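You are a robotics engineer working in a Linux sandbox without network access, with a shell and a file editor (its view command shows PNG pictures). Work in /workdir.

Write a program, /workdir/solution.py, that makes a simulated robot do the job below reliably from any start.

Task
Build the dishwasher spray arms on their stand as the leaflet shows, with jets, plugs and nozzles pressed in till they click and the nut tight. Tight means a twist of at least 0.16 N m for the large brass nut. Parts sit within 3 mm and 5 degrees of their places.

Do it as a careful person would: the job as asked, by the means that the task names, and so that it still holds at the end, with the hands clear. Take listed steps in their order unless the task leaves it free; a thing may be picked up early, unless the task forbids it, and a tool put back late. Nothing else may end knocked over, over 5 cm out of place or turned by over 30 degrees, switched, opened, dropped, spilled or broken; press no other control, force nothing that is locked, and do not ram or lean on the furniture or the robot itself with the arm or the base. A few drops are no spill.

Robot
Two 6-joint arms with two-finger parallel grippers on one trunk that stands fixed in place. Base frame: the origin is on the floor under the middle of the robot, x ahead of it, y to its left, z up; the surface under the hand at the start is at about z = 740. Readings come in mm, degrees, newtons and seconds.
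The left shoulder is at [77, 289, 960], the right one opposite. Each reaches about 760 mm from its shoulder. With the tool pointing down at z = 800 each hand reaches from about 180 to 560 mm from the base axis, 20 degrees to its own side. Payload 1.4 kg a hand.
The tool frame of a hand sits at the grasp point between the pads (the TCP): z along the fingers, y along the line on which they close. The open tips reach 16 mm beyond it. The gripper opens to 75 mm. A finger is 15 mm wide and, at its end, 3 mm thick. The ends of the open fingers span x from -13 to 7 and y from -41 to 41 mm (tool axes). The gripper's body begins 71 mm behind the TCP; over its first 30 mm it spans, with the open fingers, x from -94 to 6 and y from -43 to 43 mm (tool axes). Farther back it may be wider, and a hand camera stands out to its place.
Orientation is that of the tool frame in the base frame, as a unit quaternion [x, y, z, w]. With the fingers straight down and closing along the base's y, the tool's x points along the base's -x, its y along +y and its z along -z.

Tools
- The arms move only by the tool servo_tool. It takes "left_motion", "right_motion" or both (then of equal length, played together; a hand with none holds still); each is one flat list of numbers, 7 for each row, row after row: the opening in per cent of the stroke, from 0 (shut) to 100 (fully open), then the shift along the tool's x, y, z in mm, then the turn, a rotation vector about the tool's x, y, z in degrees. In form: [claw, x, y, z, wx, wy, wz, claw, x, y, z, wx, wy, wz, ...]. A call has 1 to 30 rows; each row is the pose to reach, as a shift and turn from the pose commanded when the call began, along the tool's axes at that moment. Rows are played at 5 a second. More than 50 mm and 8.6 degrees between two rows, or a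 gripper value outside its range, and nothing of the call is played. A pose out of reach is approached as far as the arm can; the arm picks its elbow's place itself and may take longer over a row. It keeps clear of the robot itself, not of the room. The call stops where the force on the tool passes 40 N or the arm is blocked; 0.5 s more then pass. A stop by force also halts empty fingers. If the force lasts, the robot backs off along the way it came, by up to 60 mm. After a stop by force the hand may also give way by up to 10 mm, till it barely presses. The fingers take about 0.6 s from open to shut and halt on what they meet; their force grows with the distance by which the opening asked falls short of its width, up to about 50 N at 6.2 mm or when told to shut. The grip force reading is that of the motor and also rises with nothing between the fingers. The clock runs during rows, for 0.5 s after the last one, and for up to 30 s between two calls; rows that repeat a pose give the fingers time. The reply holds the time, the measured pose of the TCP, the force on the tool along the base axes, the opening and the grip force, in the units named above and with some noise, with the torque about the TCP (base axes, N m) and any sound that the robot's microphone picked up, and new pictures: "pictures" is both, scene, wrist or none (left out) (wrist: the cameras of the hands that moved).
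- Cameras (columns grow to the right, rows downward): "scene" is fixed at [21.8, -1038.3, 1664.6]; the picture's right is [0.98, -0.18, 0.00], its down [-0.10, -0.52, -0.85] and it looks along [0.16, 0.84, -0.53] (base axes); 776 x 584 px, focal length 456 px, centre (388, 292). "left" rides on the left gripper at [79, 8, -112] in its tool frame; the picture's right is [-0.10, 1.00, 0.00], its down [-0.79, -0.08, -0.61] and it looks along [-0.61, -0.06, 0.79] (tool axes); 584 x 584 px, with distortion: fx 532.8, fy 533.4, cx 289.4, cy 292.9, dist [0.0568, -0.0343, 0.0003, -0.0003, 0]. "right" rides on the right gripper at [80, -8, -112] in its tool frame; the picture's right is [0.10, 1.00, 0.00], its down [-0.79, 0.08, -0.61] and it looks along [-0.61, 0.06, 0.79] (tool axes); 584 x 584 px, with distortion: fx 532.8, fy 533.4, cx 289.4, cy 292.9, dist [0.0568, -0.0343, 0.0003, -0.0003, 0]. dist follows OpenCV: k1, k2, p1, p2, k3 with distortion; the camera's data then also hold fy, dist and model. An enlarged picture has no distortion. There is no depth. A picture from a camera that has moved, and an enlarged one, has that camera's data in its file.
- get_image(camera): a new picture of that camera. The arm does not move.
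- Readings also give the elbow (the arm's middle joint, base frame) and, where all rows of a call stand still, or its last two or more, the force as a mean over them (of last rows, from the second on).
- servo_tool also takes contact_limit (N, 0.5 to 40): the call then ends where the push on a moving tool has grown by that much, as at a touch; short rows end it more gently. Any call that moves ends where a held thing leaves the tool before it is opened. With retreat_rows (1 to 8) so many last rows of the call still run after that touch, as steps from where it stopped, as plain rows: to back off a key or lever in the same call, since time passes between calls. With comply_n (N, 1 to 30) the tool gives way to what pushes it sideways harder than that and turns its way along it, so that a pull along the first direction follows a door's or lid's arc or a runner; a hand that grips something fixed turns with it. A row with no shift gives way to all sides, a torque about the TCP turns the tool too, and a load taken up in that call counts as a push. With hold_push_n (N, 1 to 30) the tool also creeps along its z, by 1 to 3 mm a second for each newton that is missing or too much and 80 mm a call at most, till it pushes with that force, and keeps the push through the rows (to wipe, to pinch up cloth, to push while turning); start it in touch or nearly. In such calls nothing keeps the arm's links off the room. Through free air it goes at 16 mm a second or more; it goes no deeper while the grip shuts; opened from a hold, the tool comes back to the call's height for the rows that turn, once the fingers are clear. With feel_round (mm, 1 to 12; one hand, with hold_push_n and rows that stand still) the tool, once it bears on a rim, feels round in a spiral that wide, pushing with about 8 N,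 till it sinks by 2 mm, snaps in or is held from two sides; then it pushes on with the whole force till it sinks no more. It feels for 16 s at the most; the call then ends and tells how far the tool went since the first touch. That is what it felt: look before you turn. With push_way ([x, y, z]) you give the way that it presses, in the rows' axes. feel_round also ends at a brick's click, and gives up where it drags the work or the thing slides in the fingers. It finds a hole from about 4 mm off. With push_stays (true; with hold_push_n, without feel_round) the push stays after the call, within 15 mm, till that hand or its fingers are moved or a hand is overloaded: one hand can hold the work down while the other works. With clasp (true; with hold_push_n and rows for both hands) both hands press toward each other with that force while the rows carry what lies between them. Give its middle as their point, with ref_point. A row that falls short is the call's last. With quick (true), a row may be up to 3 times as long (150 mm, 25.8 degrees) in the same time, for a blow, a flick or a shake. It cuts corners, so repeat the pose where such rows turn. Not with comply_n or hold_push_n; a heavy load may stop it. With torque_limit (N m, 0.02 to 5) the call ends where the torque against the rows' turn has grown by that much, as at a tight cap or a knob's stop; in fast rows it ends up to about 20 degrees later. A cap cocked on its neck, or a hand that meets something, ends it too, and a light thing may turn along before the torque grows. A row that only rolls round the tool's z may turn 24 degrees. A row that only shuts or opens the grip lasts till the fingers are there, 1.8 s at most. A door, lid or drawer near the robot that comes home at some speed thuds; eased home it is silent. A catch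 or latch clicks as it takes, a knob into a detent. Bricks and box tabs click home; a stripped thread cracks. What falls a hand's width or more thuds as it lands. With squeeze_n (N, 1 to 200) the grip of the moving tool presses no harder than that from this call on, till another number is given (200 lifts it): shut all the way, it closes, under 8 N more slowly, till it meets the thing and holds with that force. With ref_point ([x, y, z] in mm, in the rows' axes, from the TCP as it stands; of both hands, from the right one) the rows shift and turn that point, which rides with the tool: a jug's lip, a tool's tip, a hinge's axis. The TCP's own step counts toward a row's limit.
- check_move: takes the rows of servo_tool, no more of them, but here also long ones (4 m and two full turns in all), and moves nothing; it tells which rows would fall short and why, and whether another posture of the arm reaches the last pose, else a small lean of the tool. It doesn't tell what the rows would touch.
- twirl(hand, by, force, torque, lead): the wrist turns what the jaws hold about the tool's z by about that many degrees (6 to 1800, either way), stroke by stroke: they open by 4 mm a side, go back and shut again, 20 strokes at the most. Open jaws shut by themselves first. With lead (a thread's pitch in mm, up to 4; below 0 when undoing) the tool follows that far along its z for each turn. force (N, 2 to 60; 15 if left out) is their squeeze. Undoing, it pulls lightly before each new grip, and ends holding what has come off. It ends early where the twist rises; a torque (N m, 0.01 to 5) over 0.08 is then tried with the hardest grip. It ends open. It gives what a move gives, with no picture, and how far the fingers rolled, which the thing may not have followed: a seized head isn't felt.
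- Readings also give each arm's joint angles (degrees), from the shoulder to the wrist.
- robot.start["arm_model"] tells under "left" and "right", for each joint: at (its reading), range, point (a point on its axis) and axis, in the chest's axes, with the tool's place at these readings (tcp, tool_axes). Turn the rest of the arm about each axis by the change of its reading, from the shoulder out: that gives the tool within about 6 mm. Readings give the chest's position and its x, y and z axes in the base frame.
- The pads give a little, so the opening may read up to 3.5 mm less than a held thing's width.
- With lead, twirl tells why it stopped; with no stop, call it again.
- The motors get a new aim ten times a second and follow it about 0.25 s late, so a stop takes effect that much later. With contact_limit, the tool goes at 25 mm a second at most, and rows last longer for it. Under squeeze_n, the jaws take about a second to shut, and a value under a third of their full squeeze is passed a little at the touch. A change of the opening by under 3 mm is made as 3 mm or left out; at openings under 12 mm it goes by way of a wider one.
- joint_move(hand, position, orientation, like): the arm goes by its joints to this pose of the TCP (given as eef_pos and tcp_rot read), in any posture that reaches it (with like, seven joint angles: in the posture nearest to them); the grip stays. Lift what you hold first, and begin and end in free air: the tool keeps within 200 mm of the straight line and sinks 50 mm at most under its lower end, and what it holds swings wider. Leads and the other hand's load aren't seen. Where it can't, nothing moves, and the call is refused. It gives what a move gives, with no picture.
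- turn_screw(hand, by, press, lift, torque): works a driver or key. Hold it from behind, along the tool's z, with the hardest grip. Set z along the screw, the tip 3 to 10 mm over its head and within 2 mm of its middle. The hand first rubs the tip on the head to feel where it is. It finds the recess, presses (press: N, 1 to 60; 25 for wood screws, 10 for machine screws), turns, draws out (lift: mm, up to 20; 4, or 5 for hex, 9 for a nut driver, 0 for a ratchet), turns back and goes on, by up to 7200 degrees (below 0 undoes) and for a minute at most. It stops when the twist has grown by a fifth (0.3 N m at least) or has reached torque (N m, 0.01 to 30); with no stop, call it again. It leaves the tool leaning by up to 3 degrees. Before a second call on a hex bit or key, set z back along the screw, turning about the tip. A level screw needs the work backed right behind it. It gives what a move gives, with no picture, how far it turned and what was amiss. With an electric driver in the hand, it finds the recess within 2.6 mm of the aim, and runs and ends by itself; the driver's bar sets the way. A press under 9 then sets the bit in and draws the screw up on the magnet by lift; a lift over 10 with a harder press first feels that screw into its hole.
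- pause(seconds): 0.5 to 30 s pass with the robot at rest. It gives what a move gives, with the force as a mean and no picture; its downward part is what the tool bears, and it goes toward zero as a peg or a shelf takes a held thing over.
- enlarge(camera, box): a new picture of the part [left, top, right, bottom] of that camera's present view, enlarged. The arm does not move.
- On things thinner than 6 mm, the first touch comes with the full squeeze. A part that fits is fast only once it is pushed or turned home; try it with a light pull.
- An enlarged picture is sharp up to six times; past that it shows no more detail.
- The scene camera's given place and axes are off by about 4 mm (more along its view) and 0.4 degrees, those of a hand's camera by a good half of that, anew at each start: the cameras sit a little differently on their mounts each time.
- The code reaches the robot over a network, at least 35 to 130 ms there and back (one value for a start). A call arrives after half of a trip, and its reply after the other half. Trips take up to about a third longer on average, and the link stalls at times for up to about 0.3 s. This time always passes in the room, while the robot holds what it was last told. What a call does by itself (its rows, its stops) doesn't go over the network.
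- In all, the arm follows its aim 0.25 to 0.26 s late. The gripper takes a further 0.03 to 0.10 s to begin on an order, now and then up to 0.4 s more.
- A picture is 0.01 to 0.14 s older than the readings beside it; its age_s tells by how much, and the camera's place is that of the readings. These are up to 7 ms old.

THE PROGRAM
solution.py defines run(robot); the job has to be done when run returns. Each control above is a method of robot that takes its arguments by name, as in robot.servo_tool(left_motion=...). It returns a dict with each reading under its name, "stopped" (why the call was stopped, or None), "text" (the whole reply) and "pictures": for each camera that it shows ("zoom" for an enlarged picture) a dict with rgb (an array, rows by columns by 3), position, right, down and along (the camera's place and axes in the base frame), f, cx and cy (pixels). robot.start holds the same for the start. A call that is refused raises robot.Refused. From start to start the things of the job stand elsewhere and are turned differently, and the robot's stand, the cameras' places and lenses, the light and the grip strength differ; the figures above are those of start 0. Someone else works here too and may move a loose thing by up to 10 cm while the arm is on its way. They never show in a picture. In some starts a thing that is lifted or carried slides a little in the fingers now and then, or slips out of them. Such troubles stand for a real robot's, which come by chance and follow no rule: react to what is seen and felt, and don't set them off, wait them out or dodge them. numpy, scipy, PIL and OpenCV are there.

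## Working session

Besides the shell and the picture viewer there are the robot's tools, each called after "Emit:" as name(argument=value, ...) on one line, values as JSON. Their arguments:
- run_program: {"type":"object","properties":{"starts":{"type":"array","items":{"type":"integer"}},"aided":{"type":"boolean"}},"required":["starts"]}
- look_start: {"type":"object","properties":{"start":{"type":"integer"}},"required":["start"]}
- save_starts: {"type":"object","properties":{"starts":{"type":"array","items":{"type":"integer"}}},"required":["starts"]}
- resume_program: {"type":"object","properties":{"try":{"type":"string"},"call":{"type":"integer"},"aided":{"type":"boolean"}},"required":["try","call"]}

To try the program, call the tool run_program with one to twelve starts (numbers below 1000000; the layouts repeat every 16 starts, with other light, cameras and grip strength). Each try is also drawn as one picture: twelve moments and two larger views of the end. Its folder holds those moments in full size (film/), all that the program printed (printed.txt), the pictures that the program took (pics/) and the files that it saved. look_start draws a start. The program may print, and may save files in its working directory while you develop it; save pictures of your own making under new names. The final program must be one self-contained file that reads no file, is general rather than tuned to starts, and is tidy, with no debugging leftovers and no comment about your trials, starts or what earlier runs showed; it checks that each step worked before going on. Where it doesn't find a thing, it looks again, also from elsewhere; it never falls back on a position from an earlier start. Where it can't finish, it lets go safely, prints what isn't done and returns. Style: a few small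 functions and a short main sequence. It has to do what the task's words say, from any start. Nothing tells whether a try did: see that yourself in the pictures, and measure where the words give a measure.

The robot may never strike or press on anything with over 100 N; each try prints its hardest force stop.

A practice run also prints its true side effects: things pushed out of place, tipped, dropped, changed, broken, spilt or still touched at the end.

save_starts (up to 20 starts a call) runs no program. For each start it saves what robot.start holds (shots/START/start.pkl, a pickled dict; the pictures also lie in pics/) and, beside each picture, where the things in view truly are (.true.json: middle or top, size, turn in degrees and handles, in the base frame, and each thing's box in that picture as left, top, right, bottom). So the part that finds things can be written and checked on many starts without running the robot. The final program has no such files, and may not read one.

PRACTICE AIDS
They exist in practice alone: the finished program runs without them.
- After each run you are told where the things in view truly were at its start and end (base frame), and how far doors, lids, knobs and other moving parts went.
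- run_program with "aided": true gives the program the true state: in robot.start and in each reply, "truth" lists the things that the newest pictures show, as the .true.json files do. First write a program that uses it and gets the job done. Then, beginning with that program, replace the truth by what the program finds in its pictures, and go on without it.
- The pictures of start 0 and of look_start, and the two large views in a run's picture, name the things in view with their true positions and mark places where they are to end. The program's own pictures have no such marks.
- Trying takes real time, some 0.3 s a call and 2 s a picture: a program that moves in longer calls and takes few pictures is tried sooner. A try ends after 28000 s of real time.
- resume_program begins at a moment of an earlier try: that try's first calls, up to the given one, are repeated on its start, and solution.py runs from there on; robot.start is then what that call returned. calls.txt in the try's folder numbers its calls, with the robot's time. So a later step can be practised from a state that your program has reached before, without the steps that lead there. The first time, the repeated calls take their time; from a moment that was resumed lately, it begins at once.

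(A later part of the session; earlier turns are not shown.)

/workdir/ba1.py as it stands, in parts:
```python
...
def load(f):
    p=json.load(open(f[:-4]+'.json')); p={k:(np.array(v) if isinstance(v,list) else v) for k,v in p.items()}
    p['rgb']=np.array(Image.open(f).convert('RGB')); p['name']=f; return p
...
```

```bash
cd /workdir; cat src/b_view.py src/c_fit.py src/z_dev.py
```

```text
# ---------------------------------------------------------------- pictures

FINGER = np.array([(x, y, z) for x, z, thick in ((7, 12, 3.5), (-3, 12, 3.5), (7, -15, 9), (-30, -15, 9))
                   for y in (0, thick)])
FINGER_ROOT = np.array([(x, y, z) for x, z, thick in ((7, -15, 9), (-30, -15, 9), (7, -60, 27), (-75, -60, 27))
                        for y in (0, thick)])
PALM = np.array([(x, y, z) for x in (8, -94) for y in (-90, 90) for z in (-62, -75)])


class View:
    """A picture of a hand's camera, without distortion, and the pose that it was taken from."""

    def __init__(self, hand, picture):
        self.hand, self.opening = hand, hand.opening
        self.rgb = np.ascontiguousarray(picture["rgb"])
        self.focal = np.array([picture["f"], picture.get("fy", picture["f"])])
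        self.centre = np.array([picture["cx"], picture["cy"]]) - 0.5
        if "dist" in picture:
            K = np.vstack([np.column_stack([np.diag(self.focal), self.centre]), UP])
            maps = cv2.initUndistortRectifyMap(K, np.array(picture["dist"], float), None, K, self.rgb.shape[1::-1], 5)
            self.rgb = cv2.remap(self.rgb, *maps, cv2.INTER_LINEAR, borderMode=cv2.BORDER_REPLICATE)
        self.smooth = cv2.GaussianBlur(np.float32(self.rgb), (0, 0), 0.8)
        read = joints_for(hand.base, camera_pose(picture) @ inverse(hand.given_mount))
        self.read = hand.read if read is None else read
        self.locate()
        self.free = np.ones(self.rgb.shape[:2], np.uint8)
        for part, side in itertools.product((FINGER, FINGER_ROOT, PALM), (-1, 1)):
            self.fill(self.free, carry(self.tool, (part + (0, self.opening / 2, 0)) * (1, side, 1)), 0)

    def locate(self):
        self.tool = self.hand.pose(self.read + self.hand.offsets)
        self.camera = self.tool @ self.hand.mount
        self.eye = self.camera[:3, 3]

    def pixels(self, points):
        local = (points - self.eye) @ self.camera[:3, :3]
        return local[..., :2] / np.maximum(local[..., 2:], 1) * self.focal + self.centre

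    def rays(self, pixels):
        xy = (np.asarray(pixels, float) - self.centre) / self.focal
        return unit(np.concatenate([xy, np.ones_like(xy[..., :1])], -1) @ self.camera[:3, :3].T)

    def on_plane(self, pixels, height, normal=UP):
        rays = self.rays(pixels)
        return self.eye + rays * ((height - self.eye @ normal) / (rays @ normal))[..., None]

    def scale(self, point):
        """Pixels to the millimetre at this point."""
        return self.focal[0] / max((point - self.eye) @ self.camera[:3, 2], 1)

    def fill(self, image, points, value):
        hull = cv2.convexHull((np.clip(self.pixels(points), -9000, 9000) * 8).astype(np.int32))
        cv2.fillConvexPoly(image, hull, value, shift=3)

    def shows(self, points):
        return sample(self.free, self.pixels(points), cv2.INTER_NEAREST) > 0


def sample(image, pixels, mode=cv2.INTER_LINEAR):
    """The image's values at an array of pixel positions; zero outside the image."""
    shape = pixels.shape[:-1]
    grid = np.float32(pixels).reshape(-1, shape[-1] if shape else 1, 2)
    return cv2.remap(image, grid, None, mode).reshape(shape + image.shape[2:])


# ---------------------------------------------------------------- calibration

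def fingertips(views):
    """Where the two open fingertips show, from pictures with different backgrounds."""
    grey = np.median([view.rgb.mean(2) for view in views], axis=0).astype(np.float32)
    view, steps, tips = views[0], np.arange(-30, 30, 0.25), []
    corners = np.array([TIP + (0, side * (view.opening / 2 + 0.9), 0) for side in (-1, 1)])
    for guess in view.pixels(carry(view.tool, corners)):
        window = sample(grey, guess + np.dstack(np.meshgrid(steps, steps)))
        dark = window < (np.median(window[:60]) + np.percentile(window[-30:], 10)) / 2
        labels = cv2.connectedComponents(dark.astype(np.uint8))[1]
        rows, columns = np.nonzero(labels == np.bincount(labels[-1], dark[-1]).argmax())
        tips.append(guess + (steps[columns[rows < rows.min() + 12]].mean(), steps[rows.min()]))
    return corners, (np.array(tips) - view.centre) / view.focal


def shared_features(views):
    """For pairs of pictures, the pixels at which they show the same spots of one flat thing."""
    sift, pairs = cv2.SIFT_create(1200), []
    found = [sift.detectAndCompute(view.rgb, cv2.erode(view.free, np.ones((15, 15)))) for view in views]
    for i, j in itertools.combinations(range(len(views)), 2):
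        if min(len(found[i][0]), len(found[j][0])) < 30:
            continue
        matches = [a for a, b in cv2.BFMatcher().knnMatch(found[i][1], found[j][1], 2) if a.distance < 0.75 * b.distance]
        if len(matches) >= 25:
            a = np.array([found[i][0][m.queryIdx].pt for m in matches]) - 0.25
            b = np.array([found[j][0][m.trainIdx].pt for m in matches]) - 0.25
            good = np.nonzero(cv2.findHomography(a, b, cv2.RANSAC, 1.2)[1].ravel())[0]
            if len(good) >= 25:
                good = good[::len(good) // 25]
                pairs.append((views[i], a[good], views[j], b[good]))
    return pairs


def calibrate(hands, views):
    """Fits the joints' offsets and the cameras' mounts to pictures of the leaflet.

    Gives the leaflet's plane (normal, distance) and the spots that were seen on it.
    """
    tips = [fingertips([view for view in views if view.hand is hand]) for hand in hands]
    pairs = shared_features(views)
    spread = np.array([0.5, 0.7, 0.7, 2.5, 2.5, 2.5, 3 / DEG, 3 / DEG, 3 / DEG, 0.3, 0.3, 0.3]) * DEG
    if any(sum(hand in (a.hand, b.hand) for a, _, b, _ in pairs) < 4 for hand in hands):
        raise Trouble("the leaflet was not seen well enough")

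    def plane(x):
        normal = (turn(2, x[1] * 0.1) @ turn(1, 0.5 + x[0] * 0.1))[:3, 0]
        return normal @ (760, 100, 850) + x[2] * 50, normal

    def errors(x):
        out = [x[3:] * 0.7]
        for hand, values, (corners, seen) in zip(hands, x[3:].reshape(-1, 12) * spread, tips):
            hand.offsets, hand.mount = values[:6], hand.given_mount @ twist(values[6:])
            local = carry(inverse(hand.mount), corners)
            out.append((local[:, :2] / local[:, 2:] - seen).ravel() * 1500)
        for view in views:
            view.locate()
        return np.concatenate(out + [0.12 * (b.pixels(a.on_plane(at_a, *plane(x))) - at_b).ravel()
                                     for a, at_a, b, at_b in pairs])

    x = least_squares(errors, np.zeros(3 + 12 * len(hands)), loss="soft_l1", f_scale=5, max_nfev=25).x
    errors(x)
    pairs = [(a, at_a, b, at_b) for a, at_a, b, at_b in pairs
             if np.median(norm(b.pixels(a.on_plane(at_a, *plane(x))) - at_b)) < 12]
    x = least_squares(errors, x, loss="soft_l1", max_nfev=25).x
    e = errors(x)
    note("calibrated", len(pairs), "rms", np.sqrt(np.mean(e[32:] ** 2)) / 0.12, "tips", e[24:32] / 3, *[np.r_[h.offsets / DEG, (inverse(h.given_mount) @ h.mount)[:3, 3]] for h in hands])
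    return plane(x), np.vstack([a.on_plane(at_a, *plane(x)) for a, at_a, _, _ in pairs])


# ---------------------------------------------------------------- things in pictures

def circle(radius, height, x=0.0, count=36):
    angles = np.arange(count) * 2 * np.pi / count
    return np.column_stack([x + radius * np.cos(angles), radius * np.sin(angles), np.full(count, float(height))])


def turned(*profile):
    return np.vstack([circle(radius, height) for radius, height in profile])


def block(x, y, low, high):
    return np.array(list(itertools.product((-x, x), (-y, y), (low, high))), float)


class Shape:
    """A thing's looks: convex bodies of one colour, and rims (loop, facing up or down, dark inside)."""

    def __init__(self, name, colour, bodies, rims=()):
        self.name, self.colour, self.bodies, self.rims = name, colour, bodies, rims
        self.cloud = np.vstack([*bodies, *[rim[0] for rim in rims]])
        self.radius = norm(self.cloud[:, :2]).max()
        self.bottom, self.top = self.cloud[:, 2].min(), self.cloud[:, 2].max()


COLOURS = {"blue": (218, 26, 0.16), "red": (4, 13, 0.28), "yellow": (53, 13, 0.45), "orange": (27, 17, 0.55),
           "brass": (43, 15, 0.45), "green": (128, 38, 0.12), "teal": (180, 40, 0.10)}


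def tint(rgb, colour):
    """How well pixels match a colour (hue, its tolerance, least saturation), from 0 to 1."""
    hue, tolerance, least = COLOURS[colour]
    hsv = cv2.cvtColor(np.float32(rgb) + 2, cv2.COLOR_RGB2HSV)
    off = abs((hsv[..., 0] - hue + 180) % 360 - 180)
    saturation = hsv[..., 1] * hsv[..., 2] / (hsv[..., 2] + 8)
    return np.clip(0.5 + np.minimum((saturation / least - 1) * 2, (1 - off / tolerance) * 2), 0, 1)


def edge_points(view, shape, T):
    """Points (in the thing's frame) of the edges that should show, their outward normals, and their kinds."""
    hulls = [body[cv2.convexHull(np.float32(view.pixels(carry(T, body))), returnPoints=False).ravel()]
             for body in shape.bodies]
    eye, scale = carry(inverse(T), view.eye), view.scale(T[:3, 3])
    loops = [(hull, 0, "outline" if shape.colour else "any") for hull in hulls]
    loops += [rim for rim in shape.rims if rim[1] * unit(eye - rim[0].mean(0))[2] > 0.12]
    points, normals, kinds = [], [], []
    for loop, facing, kind in loops:
        loop = np.vstack([loop, loop[:1]])
        corners = view.pixels(carry(T, loop))
        sides = np.diff(corners, axis=0)
        way = np.r_[0, np.cumsum(norm(sides))]
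        stops = np.linspace(0, way[-1], int(np.clip(way[-1] / max(scale, 3), 10, 90)), endpoint=False) + 1e-3
        spots = np.column_stack([np.interp(stops, way, c) for c in loop.T])
        pixels = view.pixels(carry(T, spots))
        outward = unit(sides[np.searchsorted(way, stops) - 1] @ [[0, -1], [1, 0]])
        outward *= np.sign(np.sum(outward * (pixels - pixels.mean(0))))
        seen = np.ones(len(spots), bool)
        for hull in hulls:
            if not facing or facing * (hull[:, 2].mean() - loop[0, 2]) > 0:
                polygon = np.float32(view.pixels(carry(T, hull)))
                seen &= [cv2.pointPolygonTest(polygon, tuple(p), False) < 0 for p in pixels + outward * (1 + 0.2 * scale)]
        points.append(spots[seen])
        normals.append(outward[seen])
        kinds += [kind] * seen.sum()
    return np.vstack(points), np.vstack(normals), np.array(kinds)


def find_edges(view, pixels, normals, kinds, colour, reach):
    """How far off along its normal each edge really is, and how clear it is (nan where it is hidden)."""
    step = max(reach / 12, 0.5)
    offsets = np.arange(-15, 16) * step
    grid = pixels[:, None] + normals[:, None] * offsets[:, None]
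    along = normals[:, None, ::-1] * (1, -1) * max(step, 1)
    strip = np.mean([sample(view.smooth, grid + along * k) for k in (-2, -1, 0, 1, 2)], axis=0)
    free = sample(view.free, grid, cv2.INTER_NEAREST) > 0
    slope = (strip[:, 4:] + strip[:, 3:-1] - strip[:, 1:-3] - strip[:, :-4]) / 2
    strength = norm(slope)
    gate = np.where((kinds == "hole")[:, None], slope.sum(2) > 0, 1.0)
    if colour:
        match = np.pad(tint(strip, colour), ((0, 0), (2, 2)), "edge")
        gate = np.where((kinds == "outline")[:, None], np.clip(match[:, :-8] - match[:, 8:], 0, 1), gate)
    peak = (strength[:, 1:-1] >= strength[:, :-2]) & (strength[:, 1:-1] > strength[:, 2:])
    clear = (gate * strength / (strength + 25))[:, 1:-1] * peak * (free[:, :-6] & free[:, 6:])
    index = np.argmax(clear * np.exp(-0.7 * (offsets[3:-3] / reach) ** 2), axis=1)
    rows = np.arange(len(index))
    a, b, c = (strength[rows, index + k] for k in range(3))
    shift = offsets[3:-3][index] + step * np.clip(0.5 * (c - a) / np.maximum(2 * b - a - c, 1e-6), -0.5, 0.5)
    return shift, np.where(free[:, 12] & free[:, 18], clear[rows, index], np.nan)


def fit(views, shape, T, prior, reaches=(3, 2, 1, 0.6, 0.4)):
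    """Moves a pose till the thing's edges lie on those of the pictures.

    `prior` gives further errors for a pose. Returns the pose and the share of the edges that were found.
    """
    score = 0
    for reach in reaches:
        found = []
        for view in views:
            points, normals, kinds = edge_points(view, shape, T)
            pixels, scale = view.pixels(carry(T, points)), view.scale(T[:3, 3])
            shift, clear = find_edges(view, pixels, normals, kinds, shape.colour, max(reach * scale, 2))
            use = clear > 0.15
            noise = np.hypot(0.2 * reach * scale, 0.5)
            found.append((view, points[use], normals[use] / noise, (pixels + normals * shift[:, None])[use],
                          clear[use], np.isfinite(clear).sum()))

        def misses(T):
            return np.concatenate([np.sum((view.pixels(carry(T, points)) - pixels) * normals, 1)
                                   for view, points, normals, pixels, _, _ in found])

        clear = np.concatenate([f[4] for f in found])
        if len(clear) < 8:
            return T, 0.0
        for robust in (0.2, 1, 1):
            weights = np.sqrt(clear / (1 + robust * misses(T) ** 2))
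            errors = np.array([np.r_[misses(S) * weights, prior(S)] for S in [T] + [T @ nudge for nudge in NUDGES]])
            J = (errors[1:] - errors[0]).T / 1e-3
            T = T @ twist(-np.linalg.solve(J.T @ J + np.diag([0.01] * 3 + [1] * 3), J.T @ errors[0]))
        score = np.sum(np.minimum(clear * 2.5, 1) * np.exp(-0.25 * misses(T) ** 2)) / max(sum(f[5] for f in found), 25)
    return T, score


NUDGES = [twist(v) for v in np.eye(6) * 1e-3]

def push_fit(name, colour, head, stem, length, mark):
    bodies = [turned((head, -6), (head, 4), (head - 1.5, 6)),
              turned((stem, -6), (stem, -4.7 - length), (stem - 1, -6 - length))]
    return Shape(name, colour, bodies, [mark, (circle(head, -6), -1, "any"), (circle(stem - 1, -6 - length), -1, "any")])


def sleeve(name, colour, radius, half, bore):
    body = turned((radius - 0.5, -half), (radius, 0.5 - half), (radius, half - 0.5), (radius - 0.5, half))
    return Shape(name, colour, [body], [(circle(r, way * (half - drop)), way, "any")
                                        for r, drop in ((bore, 1), (radius, 0.5)) for way in (-1, 1)])


JET = push_fit("blue jet", "blue", 8, 4.2, 9, (circle(3.1, 6.2), 1, "hole"))
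PLUG = push_fit("red plug", "red", 11, 6, 9, (circle(9.5, 6), 1, "any"))
NOZZLE = push_fit("yellow nozzle", "yellow", 7, 3.2, 8, (circle(1.8, 6.2), 1, "hole"))
SPACER = sleeve("orange spacer", "orange", 14, 15, 7.5)
RING = sleeve("white ring", None, 18, 5, 7.5)
NUT = Shape("brass nut", "brass", [turned((16, -4.5), (16, 7.5))],
            [(circle(5.5, 7.5), 1, "hole"), (circle(16, 7.5), 1, "any")])


# ---------------------------------------------------------------- development only
import os, re, time, signal, pickle
np.set_printoptions(precision=2, suppress=True, linewidth=220)
LOG = []
_T0 = time.time()
_state = {}
def note(*a):
    with open('notes.txt', 'a') as f:
        print('[%d %.0fs]' % (len(LOG), time.time() - _T0), *[np.round(x, 2) if isinstance(x, (float, np.floating)) else x for x in a], file=f)
def startno():
    m = re.search(r'start(\d+)', os.getcwd()); return int(m.group(1)) if m else -1
class Rec:
    def __init__(s, robot, limit):
        s.r = robot; s.start = robot.start; s.Refused = robot.Refused
        def boom(*a): raise KeyboardInterrupt('watchdog')
        signal.signal(signal.SIGALRM, boom); signal.alarm(limit)
    def __getattr__(s, n):
        def f(**k):
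            o = getattr(s.r, n)(**k)
            LOG.append((n, k, {a: b for a, b in o.items() if a != 'pictures'}))
            if o.get('stopped'): note('STOP', o['stopped'])
            for line in o['text'].split('\n'):
                if n == 'servo_tool' and not re.match(r'time_s|left_|right_|chest|head pan|left joints|right joints', line): note('TEXT', line)
            return o
        return f
    def save(s):
        pickle.dump(LOG, open('log.pkl', 'wb'))
def keep(view, tag=''):
    os.makedirs('views', exist_ok=True)
    k = _state['n'] = _state.get('n', 0) + 1
    cv2.imwrite('views/%03d.png' % k, view.rgb[..., ::-1])
    pickle.dump(dict({a: b for a, b in view.__dict__.items() if a in ('opening', 'focal', 'centre', 'read', 'tool', 'camera', 'eye')}, tag=tag, name=view.hand.name, call=len(LOG)), open('views/%03d.pkl' % k, 'wb'))
    return view
def loadview(f):
    v = View.__new__(View); v.__dict__.update(pickle.load(open(f[:-4] + '.pkl', 'rb'))); v.rgb = cv2.imread(f[:-4] + '.png')[..., ::-1].copy()
    v.smooth = cv2.GaussianBlur(np.float32(v.rgb), (0, 0), 0.8)
    v.free = np.ones(v.rgb.shape[:2], np.uint8)
    for part, side in itertools.product((FINGER, FINGER_ROOT, PALM), (-1, 1)):
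        v.fill(v.free, carry(v.tool, (part + (0, v.opening / 2, 0)) * (1, side, 1)), 0)
    return v

def draw(v, shape, T, im=None, col=(255, 0, 255)):
    im = v.rgb.copy() if im is None else im
    p, n, k = edge_points(v, shape, T)
    for x in v.pixels(carry(T, p)):
        if abs(x).max() < 5000: cv2.circle(im, tuple(int(c * 8) for c in x), 10, col, -1, cv2.LINE_AA, 3)
    return im
```

```bash
cd /workdir; cat src/x2.py; echo ------; cat src/x3.py; echo -----; cat dl.py; echo ------; cat an14.py
```

```text
def looking(hand, eye, target, roll):
    camera = frame(eye, np.subtract(target, eye), np.cross(UP, np.subtract(target, eye))) @ turn(2, roll) @ turn(0, -0.17)
    return hand.solve(camera @ inverse(hand.mount), 2 * DEG)

def leaflet_poses(hand, target):
    out = []
    for x, y, z, roll in ((300, 60, 1120, 0), (330, 260, 1100, 75), (420, 160, 1030, -40), (330, -20, 1020, -80), (430, 10, 1120, 45), (360, 330, 1000, 0), (260, 160, 1060, 100), (400, 230, 1150, -90)):
        for shrink in (1, 0.8, 0.6, 0.3):
            q = looking(hand, (x, hand.side * y, z), target, roll * hand.side * shrink * DEG)
            if q is not None and hand.pose(q)[2, 3] > 915:
                out.append(q); break
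    return sorted(out, key=lambda q: q[5])

CLOUD = np.array([(0,40,16),(0,-40,16),(-94,43,-71),(-94,-43,-71),(105,0,-105),(-90,0,-150),(0,0,-166)])
def okpose(h, q, stand):
    p = carry(h.pose(q), CLOUD)
    if p[:,2].min() < 835 or p[:,0].min() < 150 or (p[:,1]*h.side).min() < -200: return False
    if np.any((norm(p[:,:2]-stand[:2]) < 100) & (p[:,2] < 925)): return False
    if np.any((p[:,0] > stand[0]+90+(p[:,2]-740)*0.5) & (abs(p[:,1]-stand[1]-100) < 290)) or p[:,0].max() > 700: return False
    return True

def run(robot):
    rb = Rec(robot, 1500)
    try:
        hands = [Hand(rb, n) for n in ('left', 'right')]
        stand = np.array([t for t in robot.start['truth'] if 'stand' in t['name']][0]['centre'])
        park = {h: h.solve(pose((250, 440 * h.side, 1000)) @ leaning(0.5 * h.side, 0)) for h in hands}
        hands[1].follow(hands[1].sweep(park[hands[1]]))
        rng = np.random.default_rng(startno())
        for h in hands:
            for q in leaflet_poses(h, (760, 110, 860)):
                h.follow(h.sweep(q)); keep(h.picture(), 'leaf')
            n = 0
            for attempt in range(20000):
                if n == 34: break
                kind = n % 4
                tg = np.array([stand + (225, 100, 50), stand + (-60, 330 * h.side, -60), stand + (-130, 0, -50), stand + (-60, 300 * h.side, -60)][kind])
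                R = turn(2, rng.uniform(-120, 120) * DEG) @ leaning(0, rng.uniform(-50, 70) * DEG, rng.uniform(-35, 35) * DEG)
                C = R @ h.mount; d = (C @ turn(0, 0.2))[:3, 2]
                if (kind == 0 and d[0] < 0.6) or (kind and d[2] > -0.55): continue
                q = h.solve(pose(tg - d * rng.uniform(270, 400), C[:3, :3]) @ inverse(h.mount), 3 * DEG)
                if q is None or not okpose(h, q, stand): continue
                path = h.sweep(q)
                if not all(okpose(h, x, stand) for x in path[1:]): continue
                h.follow(path); keep(h.picture(), 'leaf2' if kind == 0 else 'table'); n += 1
            up = h.q.copy(); up[1] -= 15 * DEG
            h.follow(h.sweep(up)[:-3] + h.sweep(park[h], up))
        things = {}
        for n, k, o in LOG:
            for t in o.get('truth', []): things[t['name'], tuple(t['centre'])] = t
        pickle.dump(list(things.values()), open('things.pkl', 'wb'))
    finally:
        rb.save()
------
def looking(hand, eye, target, roll):
    camera = frame(eye, np.subtract(target, eye), np.cross(UP, np.subtract(target, eye))) @ turn(2, roll) @ turn(0, -0.17)
    return hand.solve(camera @ inverse(hand.mount), 2 * DEG)
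def run(robot):
    rb = Rec(robot, 900)
    try:
        hands = [Hand(rb, n) for n in ('left', 'right')]
        park = {h: h.solve(pose((250, 440 * h.side, 1000)) @ leaning(0.5 * h.side, 0)) for h in hands}
        hands[1].follow(hands[1].sweep(park[hands[1]]))
        stand = np.array([t for t in robot.start['truth'] if 'stand' in t['name']][0]['centre'])
        h = hands[0]
        tg = stand + (225, 100, 50)
        q = looking(h, tg + (-260, 70, 130), tg, 0)
        h.follow(h.sweep(q))
        for k in range(5):
            keep(h.picture(), 'rest')
            if k > 1: h.take(rb.pause(seconds=1))
        h.play([h.read.copy()] * 2)
        for j in range(6):
            for s in (1, 1, -1, -1, 1, -1):
                aim = h.read.copy(); way = np.eye(6)[j] * s
                h.play([aim + h.band(h.q, way) + way * 1.2 * DEG] * 3)
                keep(h.picture(), (j, s))
    finally:
        rb.save()
-----
import sys,glob
for _f in ('a_core','b_view','c_fit','z_dev'):
    try: exec(open('/workdir/src/%s.py'%_f).read())
    except FileNotFoundError: pass
class FakeRobot: pass
def fakehands(n=0):
    r=FakeRobot(); r.start=pickle.load(open('/workdir/shots/%d/start.pkl'%(n%16),'rb'))
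    return {k:Hand(r,k) for k in('left','right')}
def loadrun(d):
    H=fakehands(int(d.split('start')[1].strip('/')))
    V=[loadview(f) for f in sorted(glob.glob(d+'/views/*.png'))]
    for v in V: v.hand=H[v.name]
    try:
        for h,(o,m) in zip(H.values(),pickle.load(open(d+'/cal.pkl','rb'))): h.offsets,h.mount=o,m
    except FileNotFoundError: pass
    return H,V
def tile(ims,c,s,out='v/m.png'):
    ims=[cv2.resize(i,(s,s),interpolation=cv2.INTER_AREA) for i in ims]
    while len(ims)%c: ims.append(ims[0]*0)
    cv2.imwrite(out,np.vstack([np.hstack(ims[i:i+c]) for i in range(0,len(ims),c)])[...,::-1])
def gn(f,v,it=8,sc=2):
    for i in range(it):
        r=f(v); J=np.array([(f(v+1e-4*e)-r)/1e-4 for e in np.eye(len(v))]).T
        w=1/np.sqrt(1+(r/(sc if i>2 else 30))**2)
        v=v-np.linalg.lstsq(J*w[:,None],r*w,rcond=None)[0]
    return v
def grav(h,q):
    C=links(h.base,q); pts=[(C[2][:3,3]*.5+C[1][:3,3]*.5,1.2,2),(C[2][:3,3]*.5+C[3][:3,3]*.5,1.0,3),(C[4][:3,3],.45,4),((C[6]@[-44,0,-130,1])[:3],.4,5),((C[6]@[-30,0,-90,1])[:3],.7,6)]
    return np.array([sum(np.cross((p-C[j][:3,3])/1000,[0,0,-9.81*m])@C[j][:3,JOINT_AXES[j]] for p,m,n in pts if j<n) for j in range(6)])
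SH={'jet':JET,'plug':PLUG,'nozzle':NOZZLE,'spacer':SPACER,'ring':RING,'nut':NUT}
def shapeof(t):
    if 'board' in t['name']: return None
    for k in SH:
        if t['name'].endswith(k): return SH[k]
------
exec(open('an8.py').read().rsplit("if __name__",1)[0])
SAG=np.array([0,.1,0,.39,.42,.09])/100; PLAY=np.array([.195,.085,.035,.14,.19,.09])
class P4(Prob):
    def __init__(s,d):
        super().__init__(d); s.way=np.tanh(np.diff(s.Q,axis=0,prepend=s.Q[:1])/(.5*DEG)); hs=list(s.H.values())
        lev=np.array([-hs[i].jacobian(q,(-35,0,-105))[2] for i,q in zip(s.hn,s.Q)]); u=np.tanh(lev/23)*[0,0,0,.8,.8,.8]
        s.dq=SAG*lev+PLAY*(u-(1-abs(u))*s.way)
        s.qn=[h.solve(pose((430,220*h.side,800))@leaning(0,0)) for h in hs]
        s.dn=[SAG*-h.jacobian(q,(-35,0,-105))[2]+[0,0,0,.11,0,0] for h,q in zip(hs,s.qn)]
        for n,(cor,seen) in s.tips.items(): cor[:,2]=13.7
    def cams(s,x,e):
        C=np.zeros((len(s.Q),4,4)); s.M=[]; s.T=C.copy()
        for i,h in enumerate(s.H.values()):
            p=x[3+12*i:15+12*i]; M=h.given_mount@twist(p[6:]*[1,1,1,DEG,DEG,DEG]); m=s.hn==i; s.M.append(M)
            sh=h.pose(s.qn[i])[:3,3]-h.pose(s.qn[i]+(p[:6]+s.dn[i])*DEG)[:3,3]+(1,0,1)
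            s.T[m]=batch_fk(h.base+sh+x[27+3*i:30+3*i],s.Q[m]+(p[:6]+s.dq[m])*DEG); C[m]=s.T[m]@M
        return C
SP=np.r_[np.tile([.3,.3,.45,2.8,1.3,2.3,1.3,1.8,2.5,.17,.12,.1],2),np.tile([1,2,1],2)]
for n in (1,2,4,5,6,9,11,12):
    P=P4('runs/008_start%d'%n); isl=np.array([t=='leaf' for t in P.tag]); out='%2d'%n
    def f(x,wa,wb):
        a,b,t=P.res(x,0); return np.r_[a*wa,b*wb,t*1.5,x[3:]/SP]
    xf=gn(lambda x:f(x,P.w,1),np.zeros(33),8,1.); a,b,t=P.res(xf,0); Tf=P.T.copy(); Mf=P.M; out+=' full %.2f %.2f'%(np.median(abs(a)),np.median(abs(b)))
    for name,sel in (('leaf',np.repeat(isl[P.a]&isl[P.b],2)),('all',np.ones(2*len(P.a)))):
      for k in (40,200):
        x=gn(lambda x:f(x,sel*np.sqrt(k/sel.sum()),0),np.zeros(33),8,2.); a,b,t=P.res(x,0)
        tb=np.array([t=='table' for t in P.tag]); E=(np.linalg.inv(Tf)@P.T)[tb]
        out+=' | %s px %.1f pos %.1f rot %.2f mnt %.1f'%(name,np.median(abs(b)),np.median(norm(E[:,:3,3])),np.median(Rotation.from_matrix(E[:,:3,:3]).magnitude())/DEG,max(norm(a[:3,3]-b[:3,3]) for a,b in zip(Mf,P.M)))
    print(out); print('     ',xf[9:15],xf[21:27],xf[27:])
```

```bash
cd /workdir; cat an8.py; ls start0/pics runs/* | head -80; cat shots/0/pics/*left*.true.json 2>/dev/null | head -80
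```

```text
exec(open('an6.py').read().split("if __name__")[0])
def btw(v):
    T=np.tile(np.eye(4),(len(v),1,1)); T[:,:3,:3]=Rotation.from_rotvec(v[:,3:]*DEG).as_matrix(); T[:,:3,3]=v[:,:3]; return T
class P2(Prob):
    def cams(s,x,model):
        C=np.zeros((len(s.Q),4,4)); s.M=[]
        for i,h in enumerate(s.H.values()):
            p=x[3+12*i:15+12*i]; M=h.given_mount@twist(p[6:]*[1,1,1,DEG,DEG,DEG]); m=s.hn==i; s.M.append(M)
            e=x[27:].reshape(2,-1)[i]
            C[m]=model(h,s.Q[m],s.g[m],p[:6],e)@M
        return C
def m0(h,Q,g,o,e): return batch_fk(h.base,Q+(o+e*g)*DEG)
def mlin(h,Q,g,o,e): return batch_fk(h.base,Q+(o+Q@e.reshape(6,6))*DEG)
def msin(h,Q,g,o,e): return batch_fk(h.base,Q+(o+e[:6]*np.sin(Q)+e[6:12]*(np.cos(Q)-1)+e[12:]*g*.3)*DEG)
def msin2(h,Q,g,o,e): return batch_fk(h.base,Q+(o+e[:6]*np.sin(Q)+e[6:12]*(np.cos(Q)-1)+e[12:18]*np.sin(2*Q)+e[18:24]*(np.cos(2*Q)-1)+e[24:]*g*.3)*DEG)
def mdh(h,Q,g,o,e):
    Q=Q+(o+e[36:]*g*.3)*DEG; T=np.tile(pose(h.base),(len(Q),1,1))
    for j,(ax,L) in enumerate(zip(JOINT_AXES,LINKS)):
        v=np.zeros((len(Q),6)); v[:,3+ax]=Q[:,j]/DEG; T=T@twist(e[6*j:6*j+6]*[3,3,3,DEG,DEG,DEG])@btw(v)@L
    return T
def mtool(h,Q,g,o,e): return batch_fk(h.base,Q+(o+e[6:]*g*.3)*DEG)@twist(e[:6]*[10,10,10,DEG*3,DEG*3,DEG*3])
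if __name__=='__main__':
  P=P2(sys.argv[1])
  for model,n in ((m0,6),(mtool,12),(mlin,36),(msin,18),(msin2,30),(mdh,42)):
    def f(x):
        a,b,t=P.res(x,model); return np.r_[a*P.w,b,x[3:27]/SP,x[27:]*.5]
    x=gn(f,np.zeros(27+2*n),9,1.5); a,b,t=P.res(x,model)
    print(model.__name__,'med %.2f %.2f'%(np.median(abs(a)),np.median(abs(b))),t); print(x[3:27].reshape(2,12)); print(x[27:].reshape(2,-1,6).transpose(1,0,2).reshape(-1,12))
runs/002_start1:
pics

runs/003_start15:
calls.txt
film
film.png
pics
printed.txt
solution.py
z_l1.png
z_l2.png
z_l3.png
z_l4.png
z_leaf.png
z_left.png
z_mid.png
z_right.png

runs/004_start15:
calls.txt
film
film.png
log.pkl
pics
printed.txt
solution.py

runs/005_start15:
pics
printed.txt
solution.py

runs/005_start31:
pics
printed.txt
solution.py

runs/006_start15:
calls.txt
film
film.png
log.pkl
pics
printed.txt
solution.py

runs/006_start3:
calls.txt
film
film.png
log.pkl
pics
printed.txt
solution.py

runs/006_start31:
calls.txt
film
film.png
log.pkl
pics
printed.txt
solution.py

runs/007_start0:
cal.pkl
calls.txt
film
film.png
log.pkl
notes.txt
pics
printed.txt
solution.py
things.pkl
views

runs/007_start3:
cal.pkl
{"time_s": 0.0, "things": [{"name": "spray arm stand", "centre": [532.0, -80.0, 812.0], "size": [156.0, 156.0, 145.0], "yaw": 69.0, "tilt": 0, "foot_top_z": [740.0, 885.0], "box": [12, 254, 207, 398]}, {"name": "white bearing ring", "centre": [462.0, -483.0, 745.0], "size": [36.0, 36.0, 10.0], "yaw": -6.0, "tilt": 0, "foot_top_z": [740.0, 750.0]}, {"name": "steel wash arm", "centre": [388.0, -60.0, 765.0], "size": [300.0, 40.0, 22.0], "yaw": -90.0, "tilt": 0, "foot_top_z": [754.0, 776.0], "box": [-8, 143, 306, 223]}, {"name": "orange spacer", "centre": [407.0, -417.0, 763.0], "size": [28.0, 28.0, 30.0], "yaw": 139.0, "tilt":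 0, "foot_top_z": [748.0, 778.0]}, {"name": "green rinse arm", "centre": [325.0, -60.0, 762.0], "size": [270.0, 32.0, 16.0], "yaw": -90.0, "tilt": 0, "foot_top_z": [754.0, 770.0], "box": [-9, 45, 273, 118]}, {"name": "white bearing ring", "centre": [596.0, -492.0, 745.0], "size": [36.0, 36.0, 10.0], "yaw": -46.0, "tilt": 0, "foot_top_z": [740.0, 750.0]}, {"name": "blue wash jet", "centre": [502.0, 267.0, 756.0], "size": [16.0, 16.0, 21.0], "yaw": -151.0, "tilt": 90, "foot_top_z": [746.0, 766.0], "box": [537, 287, 570, 312]}, {"name": "red end plug", "centre": [433.0, 153.0, 758.0], "size": [22.0, 22.0, 21.0], "yaw": -26.0, "tilt": 0, "foot_top_z": [748.0, 769.0], "box": [383, 215, 418, 250]}, {"name": "red end plug", "centre": [332.0, 195.0, 750.0], "size": [22.0, 22.0, 21.0], "yaw": 69.0, "tilt": 59, "foot_top_z": [733.0, 767.0], "box": [466, 44, 512, 93]}, {"name": "yellow rinse nozzle", "centre": [335.0, -339.0, 747.0], "size": [14.0, 14.0, 20.0], "yaw": 101.0, "tilt": 90, "foot_top_z": [740.0, 754.0]}, {"name": "yellow rinse nozzle", "centre": [359.0, -438.0, 747.0], "size": [14.0, 14.0, 20.0], "yaw": 58.0, "tilt": 90, "foot_top_z": [740.0, 754.0]}, {"name": "yellow rinse nozzle", "centre": [562.0, -270.0, 755.0], "size": [14.0, 14.0, 20.0], "yaw": -163.0, "tilt": 90, "foot_top_z": [746.0, 763.0]}, {"name": "yellow rinse nozzle", "centre": [463.0, -312.0, 755.0], "size": [14.0, 14.0, 20.0], "yaw": 164.0, "tilt": 90, "foot_top_z": [746.0, 763.0]}, {"name": "large brass nut", "centre": [471.0, -257.0, 755.0], "size": [32.0, 32.0, 15.0], "yaw": 147.0, "tilt": 0, "foot_top_z": [748.0, 763.0]}, {"name": "arm rest board", "centre": [358.0, -60.0, 747.0], "size": [310.0, 100.0, 14.0], "yaw": -90.0, "tilt": 0, "foot_top_z": [740.0, 754.0], "box": [-9, 25, 314, 192]}, {"name":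 "wash jet board", "centre": [471.0, 233.0, 750.0], "size": [200.0, 190.0, 20.0], "yaw": -93.0, "tilt": 0, "foot_top_z": [740.0, 760.0], "box": [360, 129, 587, 355]}]}
```

View /workdir/start0/pics/000_scene.png

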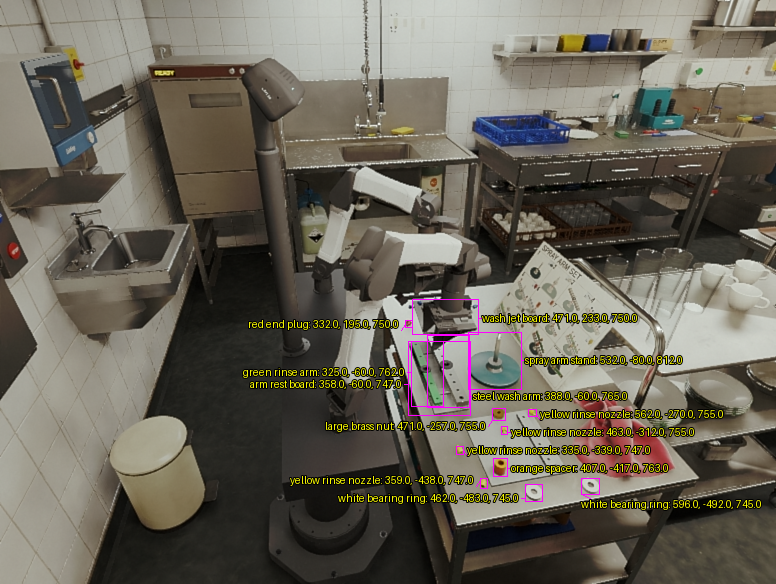

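View /workdir/runs/003_start15/z_leaf.png

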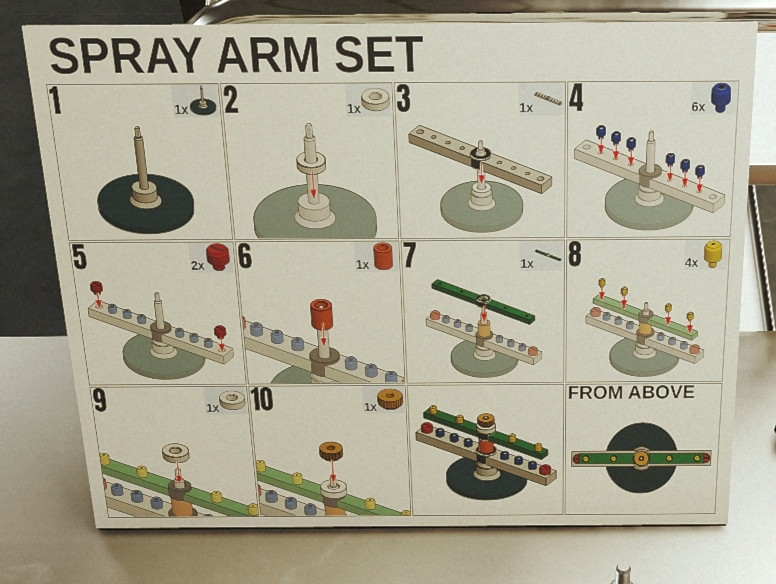

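View /workdir/start0/pics/000_left.png

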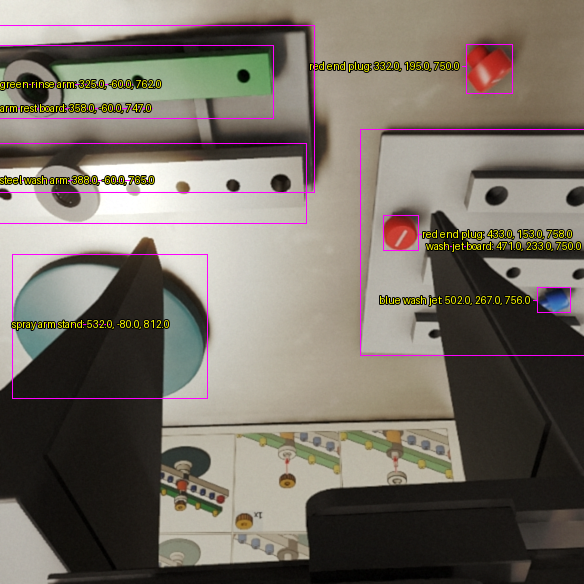

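```bash
cd /workdir; cat an6.py; ls runs/008_start1/views | wc -l; ls runs/007_start0/views | wc -l; cat ov.py | head -40; cat runs/009_start5/calls.txt | head; python -c "
import pickle
L=pickle.load(open('runs/009_start5/log.pkl','rb'))
print(L[0][2]['text']); print(L[0][2].keys())"
```

```text
exec(open('dl.py').read())
def batch_fk(base,Q):
    T=np.tile(pose(base),(len(Q),1,1))
    for j,(ax,L) in enumerate(zip(JOINT_AXES,LINKS)):
        R=np.tile(np.eye(4),(len(Q),1,1)); a,b=(ax+1)%3,(ax+2)%3
        R[:,a,a]=R[:,b,b]=np.cos(Q[:,j]); R[:,b,a]=np.sin(Q[:,j]); R[:,a,b]=-np.sin(Q[:,j]); T=T@R@L
    return T
class Prob:
    def __init__(s,d):
        s.H=fakehands(int(d.split('start')[1])); obs,pairs,s.tips,V,_=pickle.load(open(d+'/obs.pkl','rb'))
        s.hn=np.array([v[0]=='right' for v in V]).astype(int); s.Q=np.array([v[1] for v in V]); s.f=np.array([v[2] for v in V]); s.c=np.array([v[3] for v in V]); s.tag=[v[4] for v in V]
        s.g=np.array([grav(s.H[v[0]],v[1]) for v in V])
        s.ok=np.array([o[0] for o in obs]); s.oX=np.array([o[1] for o in obs]); s.op=np.array([o[2] for o in obs])
        s.a=np.concatenate([[p[0]]*len(p[1]) for p in pairs]); s.b=np.concatenate([[p[2]]*len(p[1]) for p in pairs]); s.pa=np.vstack([p[1] for p in pairs]); s.pb=np.vstack([p[3] for p in pairs])
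        s.w=np.sqrt(300/len(s.a))
    def cams(s,x,dq):
        C=np.zeros((len(s.Q),4,4)); s.M=[]
        for i,h in enumerate(s.H.values()):
            p=x[3+12*i:15+12*i]; M=h.given_mount@twist(p[6:]*[1,1,1,DEG,DEG,DEG]); m=s.hn==i; s.M.append(M)
            C[m]=batch_fk(h.base,s.Q[m]+(p[:6]+dq[m])*DEG)@M
        return C
    def prj(s,C,k,X):
        l=np.einsum('ni,nij->nj',X-C[k,:3,3],C[k,:3,:3]); return l[:,:2]/l[:,2:]*s.f[k]+s.c[k]
    def res(s,x,dq):
        C=s.cams(x,dq)
        n=(turn(2,x[1]*.1)@turn(1,.5+x[0]*.1))[:3,0]; d0=n@(760,100,850)+x[2]*50
        r=np.einsum('nij,nj->ni',C[s.a,:3,:3],np.c_[(s.pa-s.c[s.a])/s.f[s.a],np.ones(len(s.a))]); e=C[s.a,:3,3]
        X=e+r*((d0-e@n)/(r@n))[:,None]
        tp=[]
        for M,(cor,seen) in zip(s.M,s.tips.values()):
            l=carry(inverse(M),cor); tp.append((l[:,:2]/l[:,2:]-seen).ravel()*533)
        return (s.prj(C,s.b,X)-s.pb).ravel(),(s.prj(C,s.ok,s.oX)-s.op).ravel(),np.concatenate(tp)
SP=np.tile([1,1,1,2.5,2.5,2.5,2,2,2,.3,.3,.3],2)
if __name__=='__main__':
  for d in sys.argv[1:]:
    P=Prob(d)
    for mode in range(3):
        def dq(x): return x[27:33]*P.g*(mode>0)+x[33:39]*np.tanh(P.g/.03)*(mode>1)
        def f(x):
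            a,b,t=P.res(x,dq(x)); return np.r_[a*P.w,b,t,x[3:27]/SP,x[27:]*.3]
        x=gn(f,np.zeros(39),10,1.5); a,b,t=P.res(x,dq(x))
        print(d[-7:],mode,'med %.2f %.2f'%(np.median(abs(a)),np.median(abs(b))),x[3:9],x[15:21],x[28:33]*(mode>0),x[36:39] if mode>1 else '')
    print('      mount',x[9:15],x[21:27],t)
96
96
import sys,glob
exec(open('src/a_core.py').read()); exec(open('src/b_view.py').read()); exec(open('src/z_dev.py').read())
d=sys.argv[1]; kind=sys.argv[2]; things=pickle.load(open(d+'/things.pkl','rb'))
ims=[]
for f in sorted(glob.glob(d+'/views/*.png')):
    v=loadview(f)
    k=v.tag if isinstance(v.tag,str) else v.tag['name']
    if not re.search(kind,k): continue
    im=v.rgb.copy()
    for t in things:
        p=v.pixels(np.array(t['centre']))
        if abs(p).max()<2000: cv2.drawMarker(im,tuple(int(x) for x in p),(255,0,255),cv2.MARKER_CROSS,14,1)
    cs=cv2.findContours(v.free,cv2.RETR_LIST,cv2.CHAIN_APPROX_NONE)[0]
    cv2.drawContours(im,cs,-1,(0,255,0),1)
    cv2.putText(im,f[-7:-4]+' '+k+(' t%d'%v.tag.get('tilt',0) if not isinstance(v.tag,str) else ''),(5,25),0,0.8,(255,255,0),2)
    ims.append(cv2.resize(im,(int(sys.argv[3]),)*2,interpolation=cv2.INTER_AREA))
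c=int(sys.argv[4])
while len(ims)%c: ims.append(ims[0]*0)
cv2.imwrite('v/m.png',np.vstack([np.hstack(ims[i:i+c]) for i in range(0,len(ims),c)])[...,::-1])
1 3.3 s servo_tool
2 6.3 s servo_tool
3 6.4 s get_image
4 6.6 s get_image
5 6.7 s get_image
6 8.4 s pause
7 8.5 s get_image
8 10.2 s pause
9 10.3 s get_image
10 12.0 s pause
time_s: 3.3
left_eef_pos: [285.4, 178.9, 1015.3]
left_tcp_rot: [0.004, 1.0, 0.003, 0.005]
left_wrist_force: [0.7, -0.1, -0.7]
left_moment: [0.03, 0.01, -0.01]
left_opening: 75.0
left_gripper_force: 0.1
left_joint angles: [24.6, 5.2, 0.0, 91.1, 83.4, 90.7, 24.1]
left_elbow: [100.0, 281.9, 1223.1]
right_eef_pos: [250.3, -441.9, 1000.4]
right_tcp_rot: [0.249, 0.969, -0.007, -0.002]
right_wrist_force: [3.5, -1.7, 1.6]
right_moment: [-0.1, -0.04, -0.03]
right_opening: 75.0
right_gripper_force: 0.1
right_joint angles: [-35.0, 1.9, 0.0, 98.0, 80.0, 90.8, -6.2]
right_elbow: [83.8, -317.1, 1223.9]
right joints allow a turn about the tool's z of: [130.0, -110.0]
chest position: [0.1, -0.0, 960.0]
chest axes: [[1.0, 0.0, 0.0], [0.0, 1.0, 0.0], [0.0, 0.0, 1.0]]
head pan, tilt: [-2.1, 59.8]
dict_keys(['stopped', 'text', 'time_s', 'left_eef_pos', 'left_tcp_rot', 'left_wrist_force', 'left_moment', 'left_opening', 'left_gripper_force', 'left_joint angles', 'left_elbow', 'right_eef_pos', 'right_tcp_rot', 'right_wrist_force', 'right_moment', 'right_opening', 'right_gripper_force', 'right_joint angles', 'right_elbow', "right joints allow a turn about the tool's z of", 'chest position', 'chest axes', 'head pan, tilt', 'truth'])
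```

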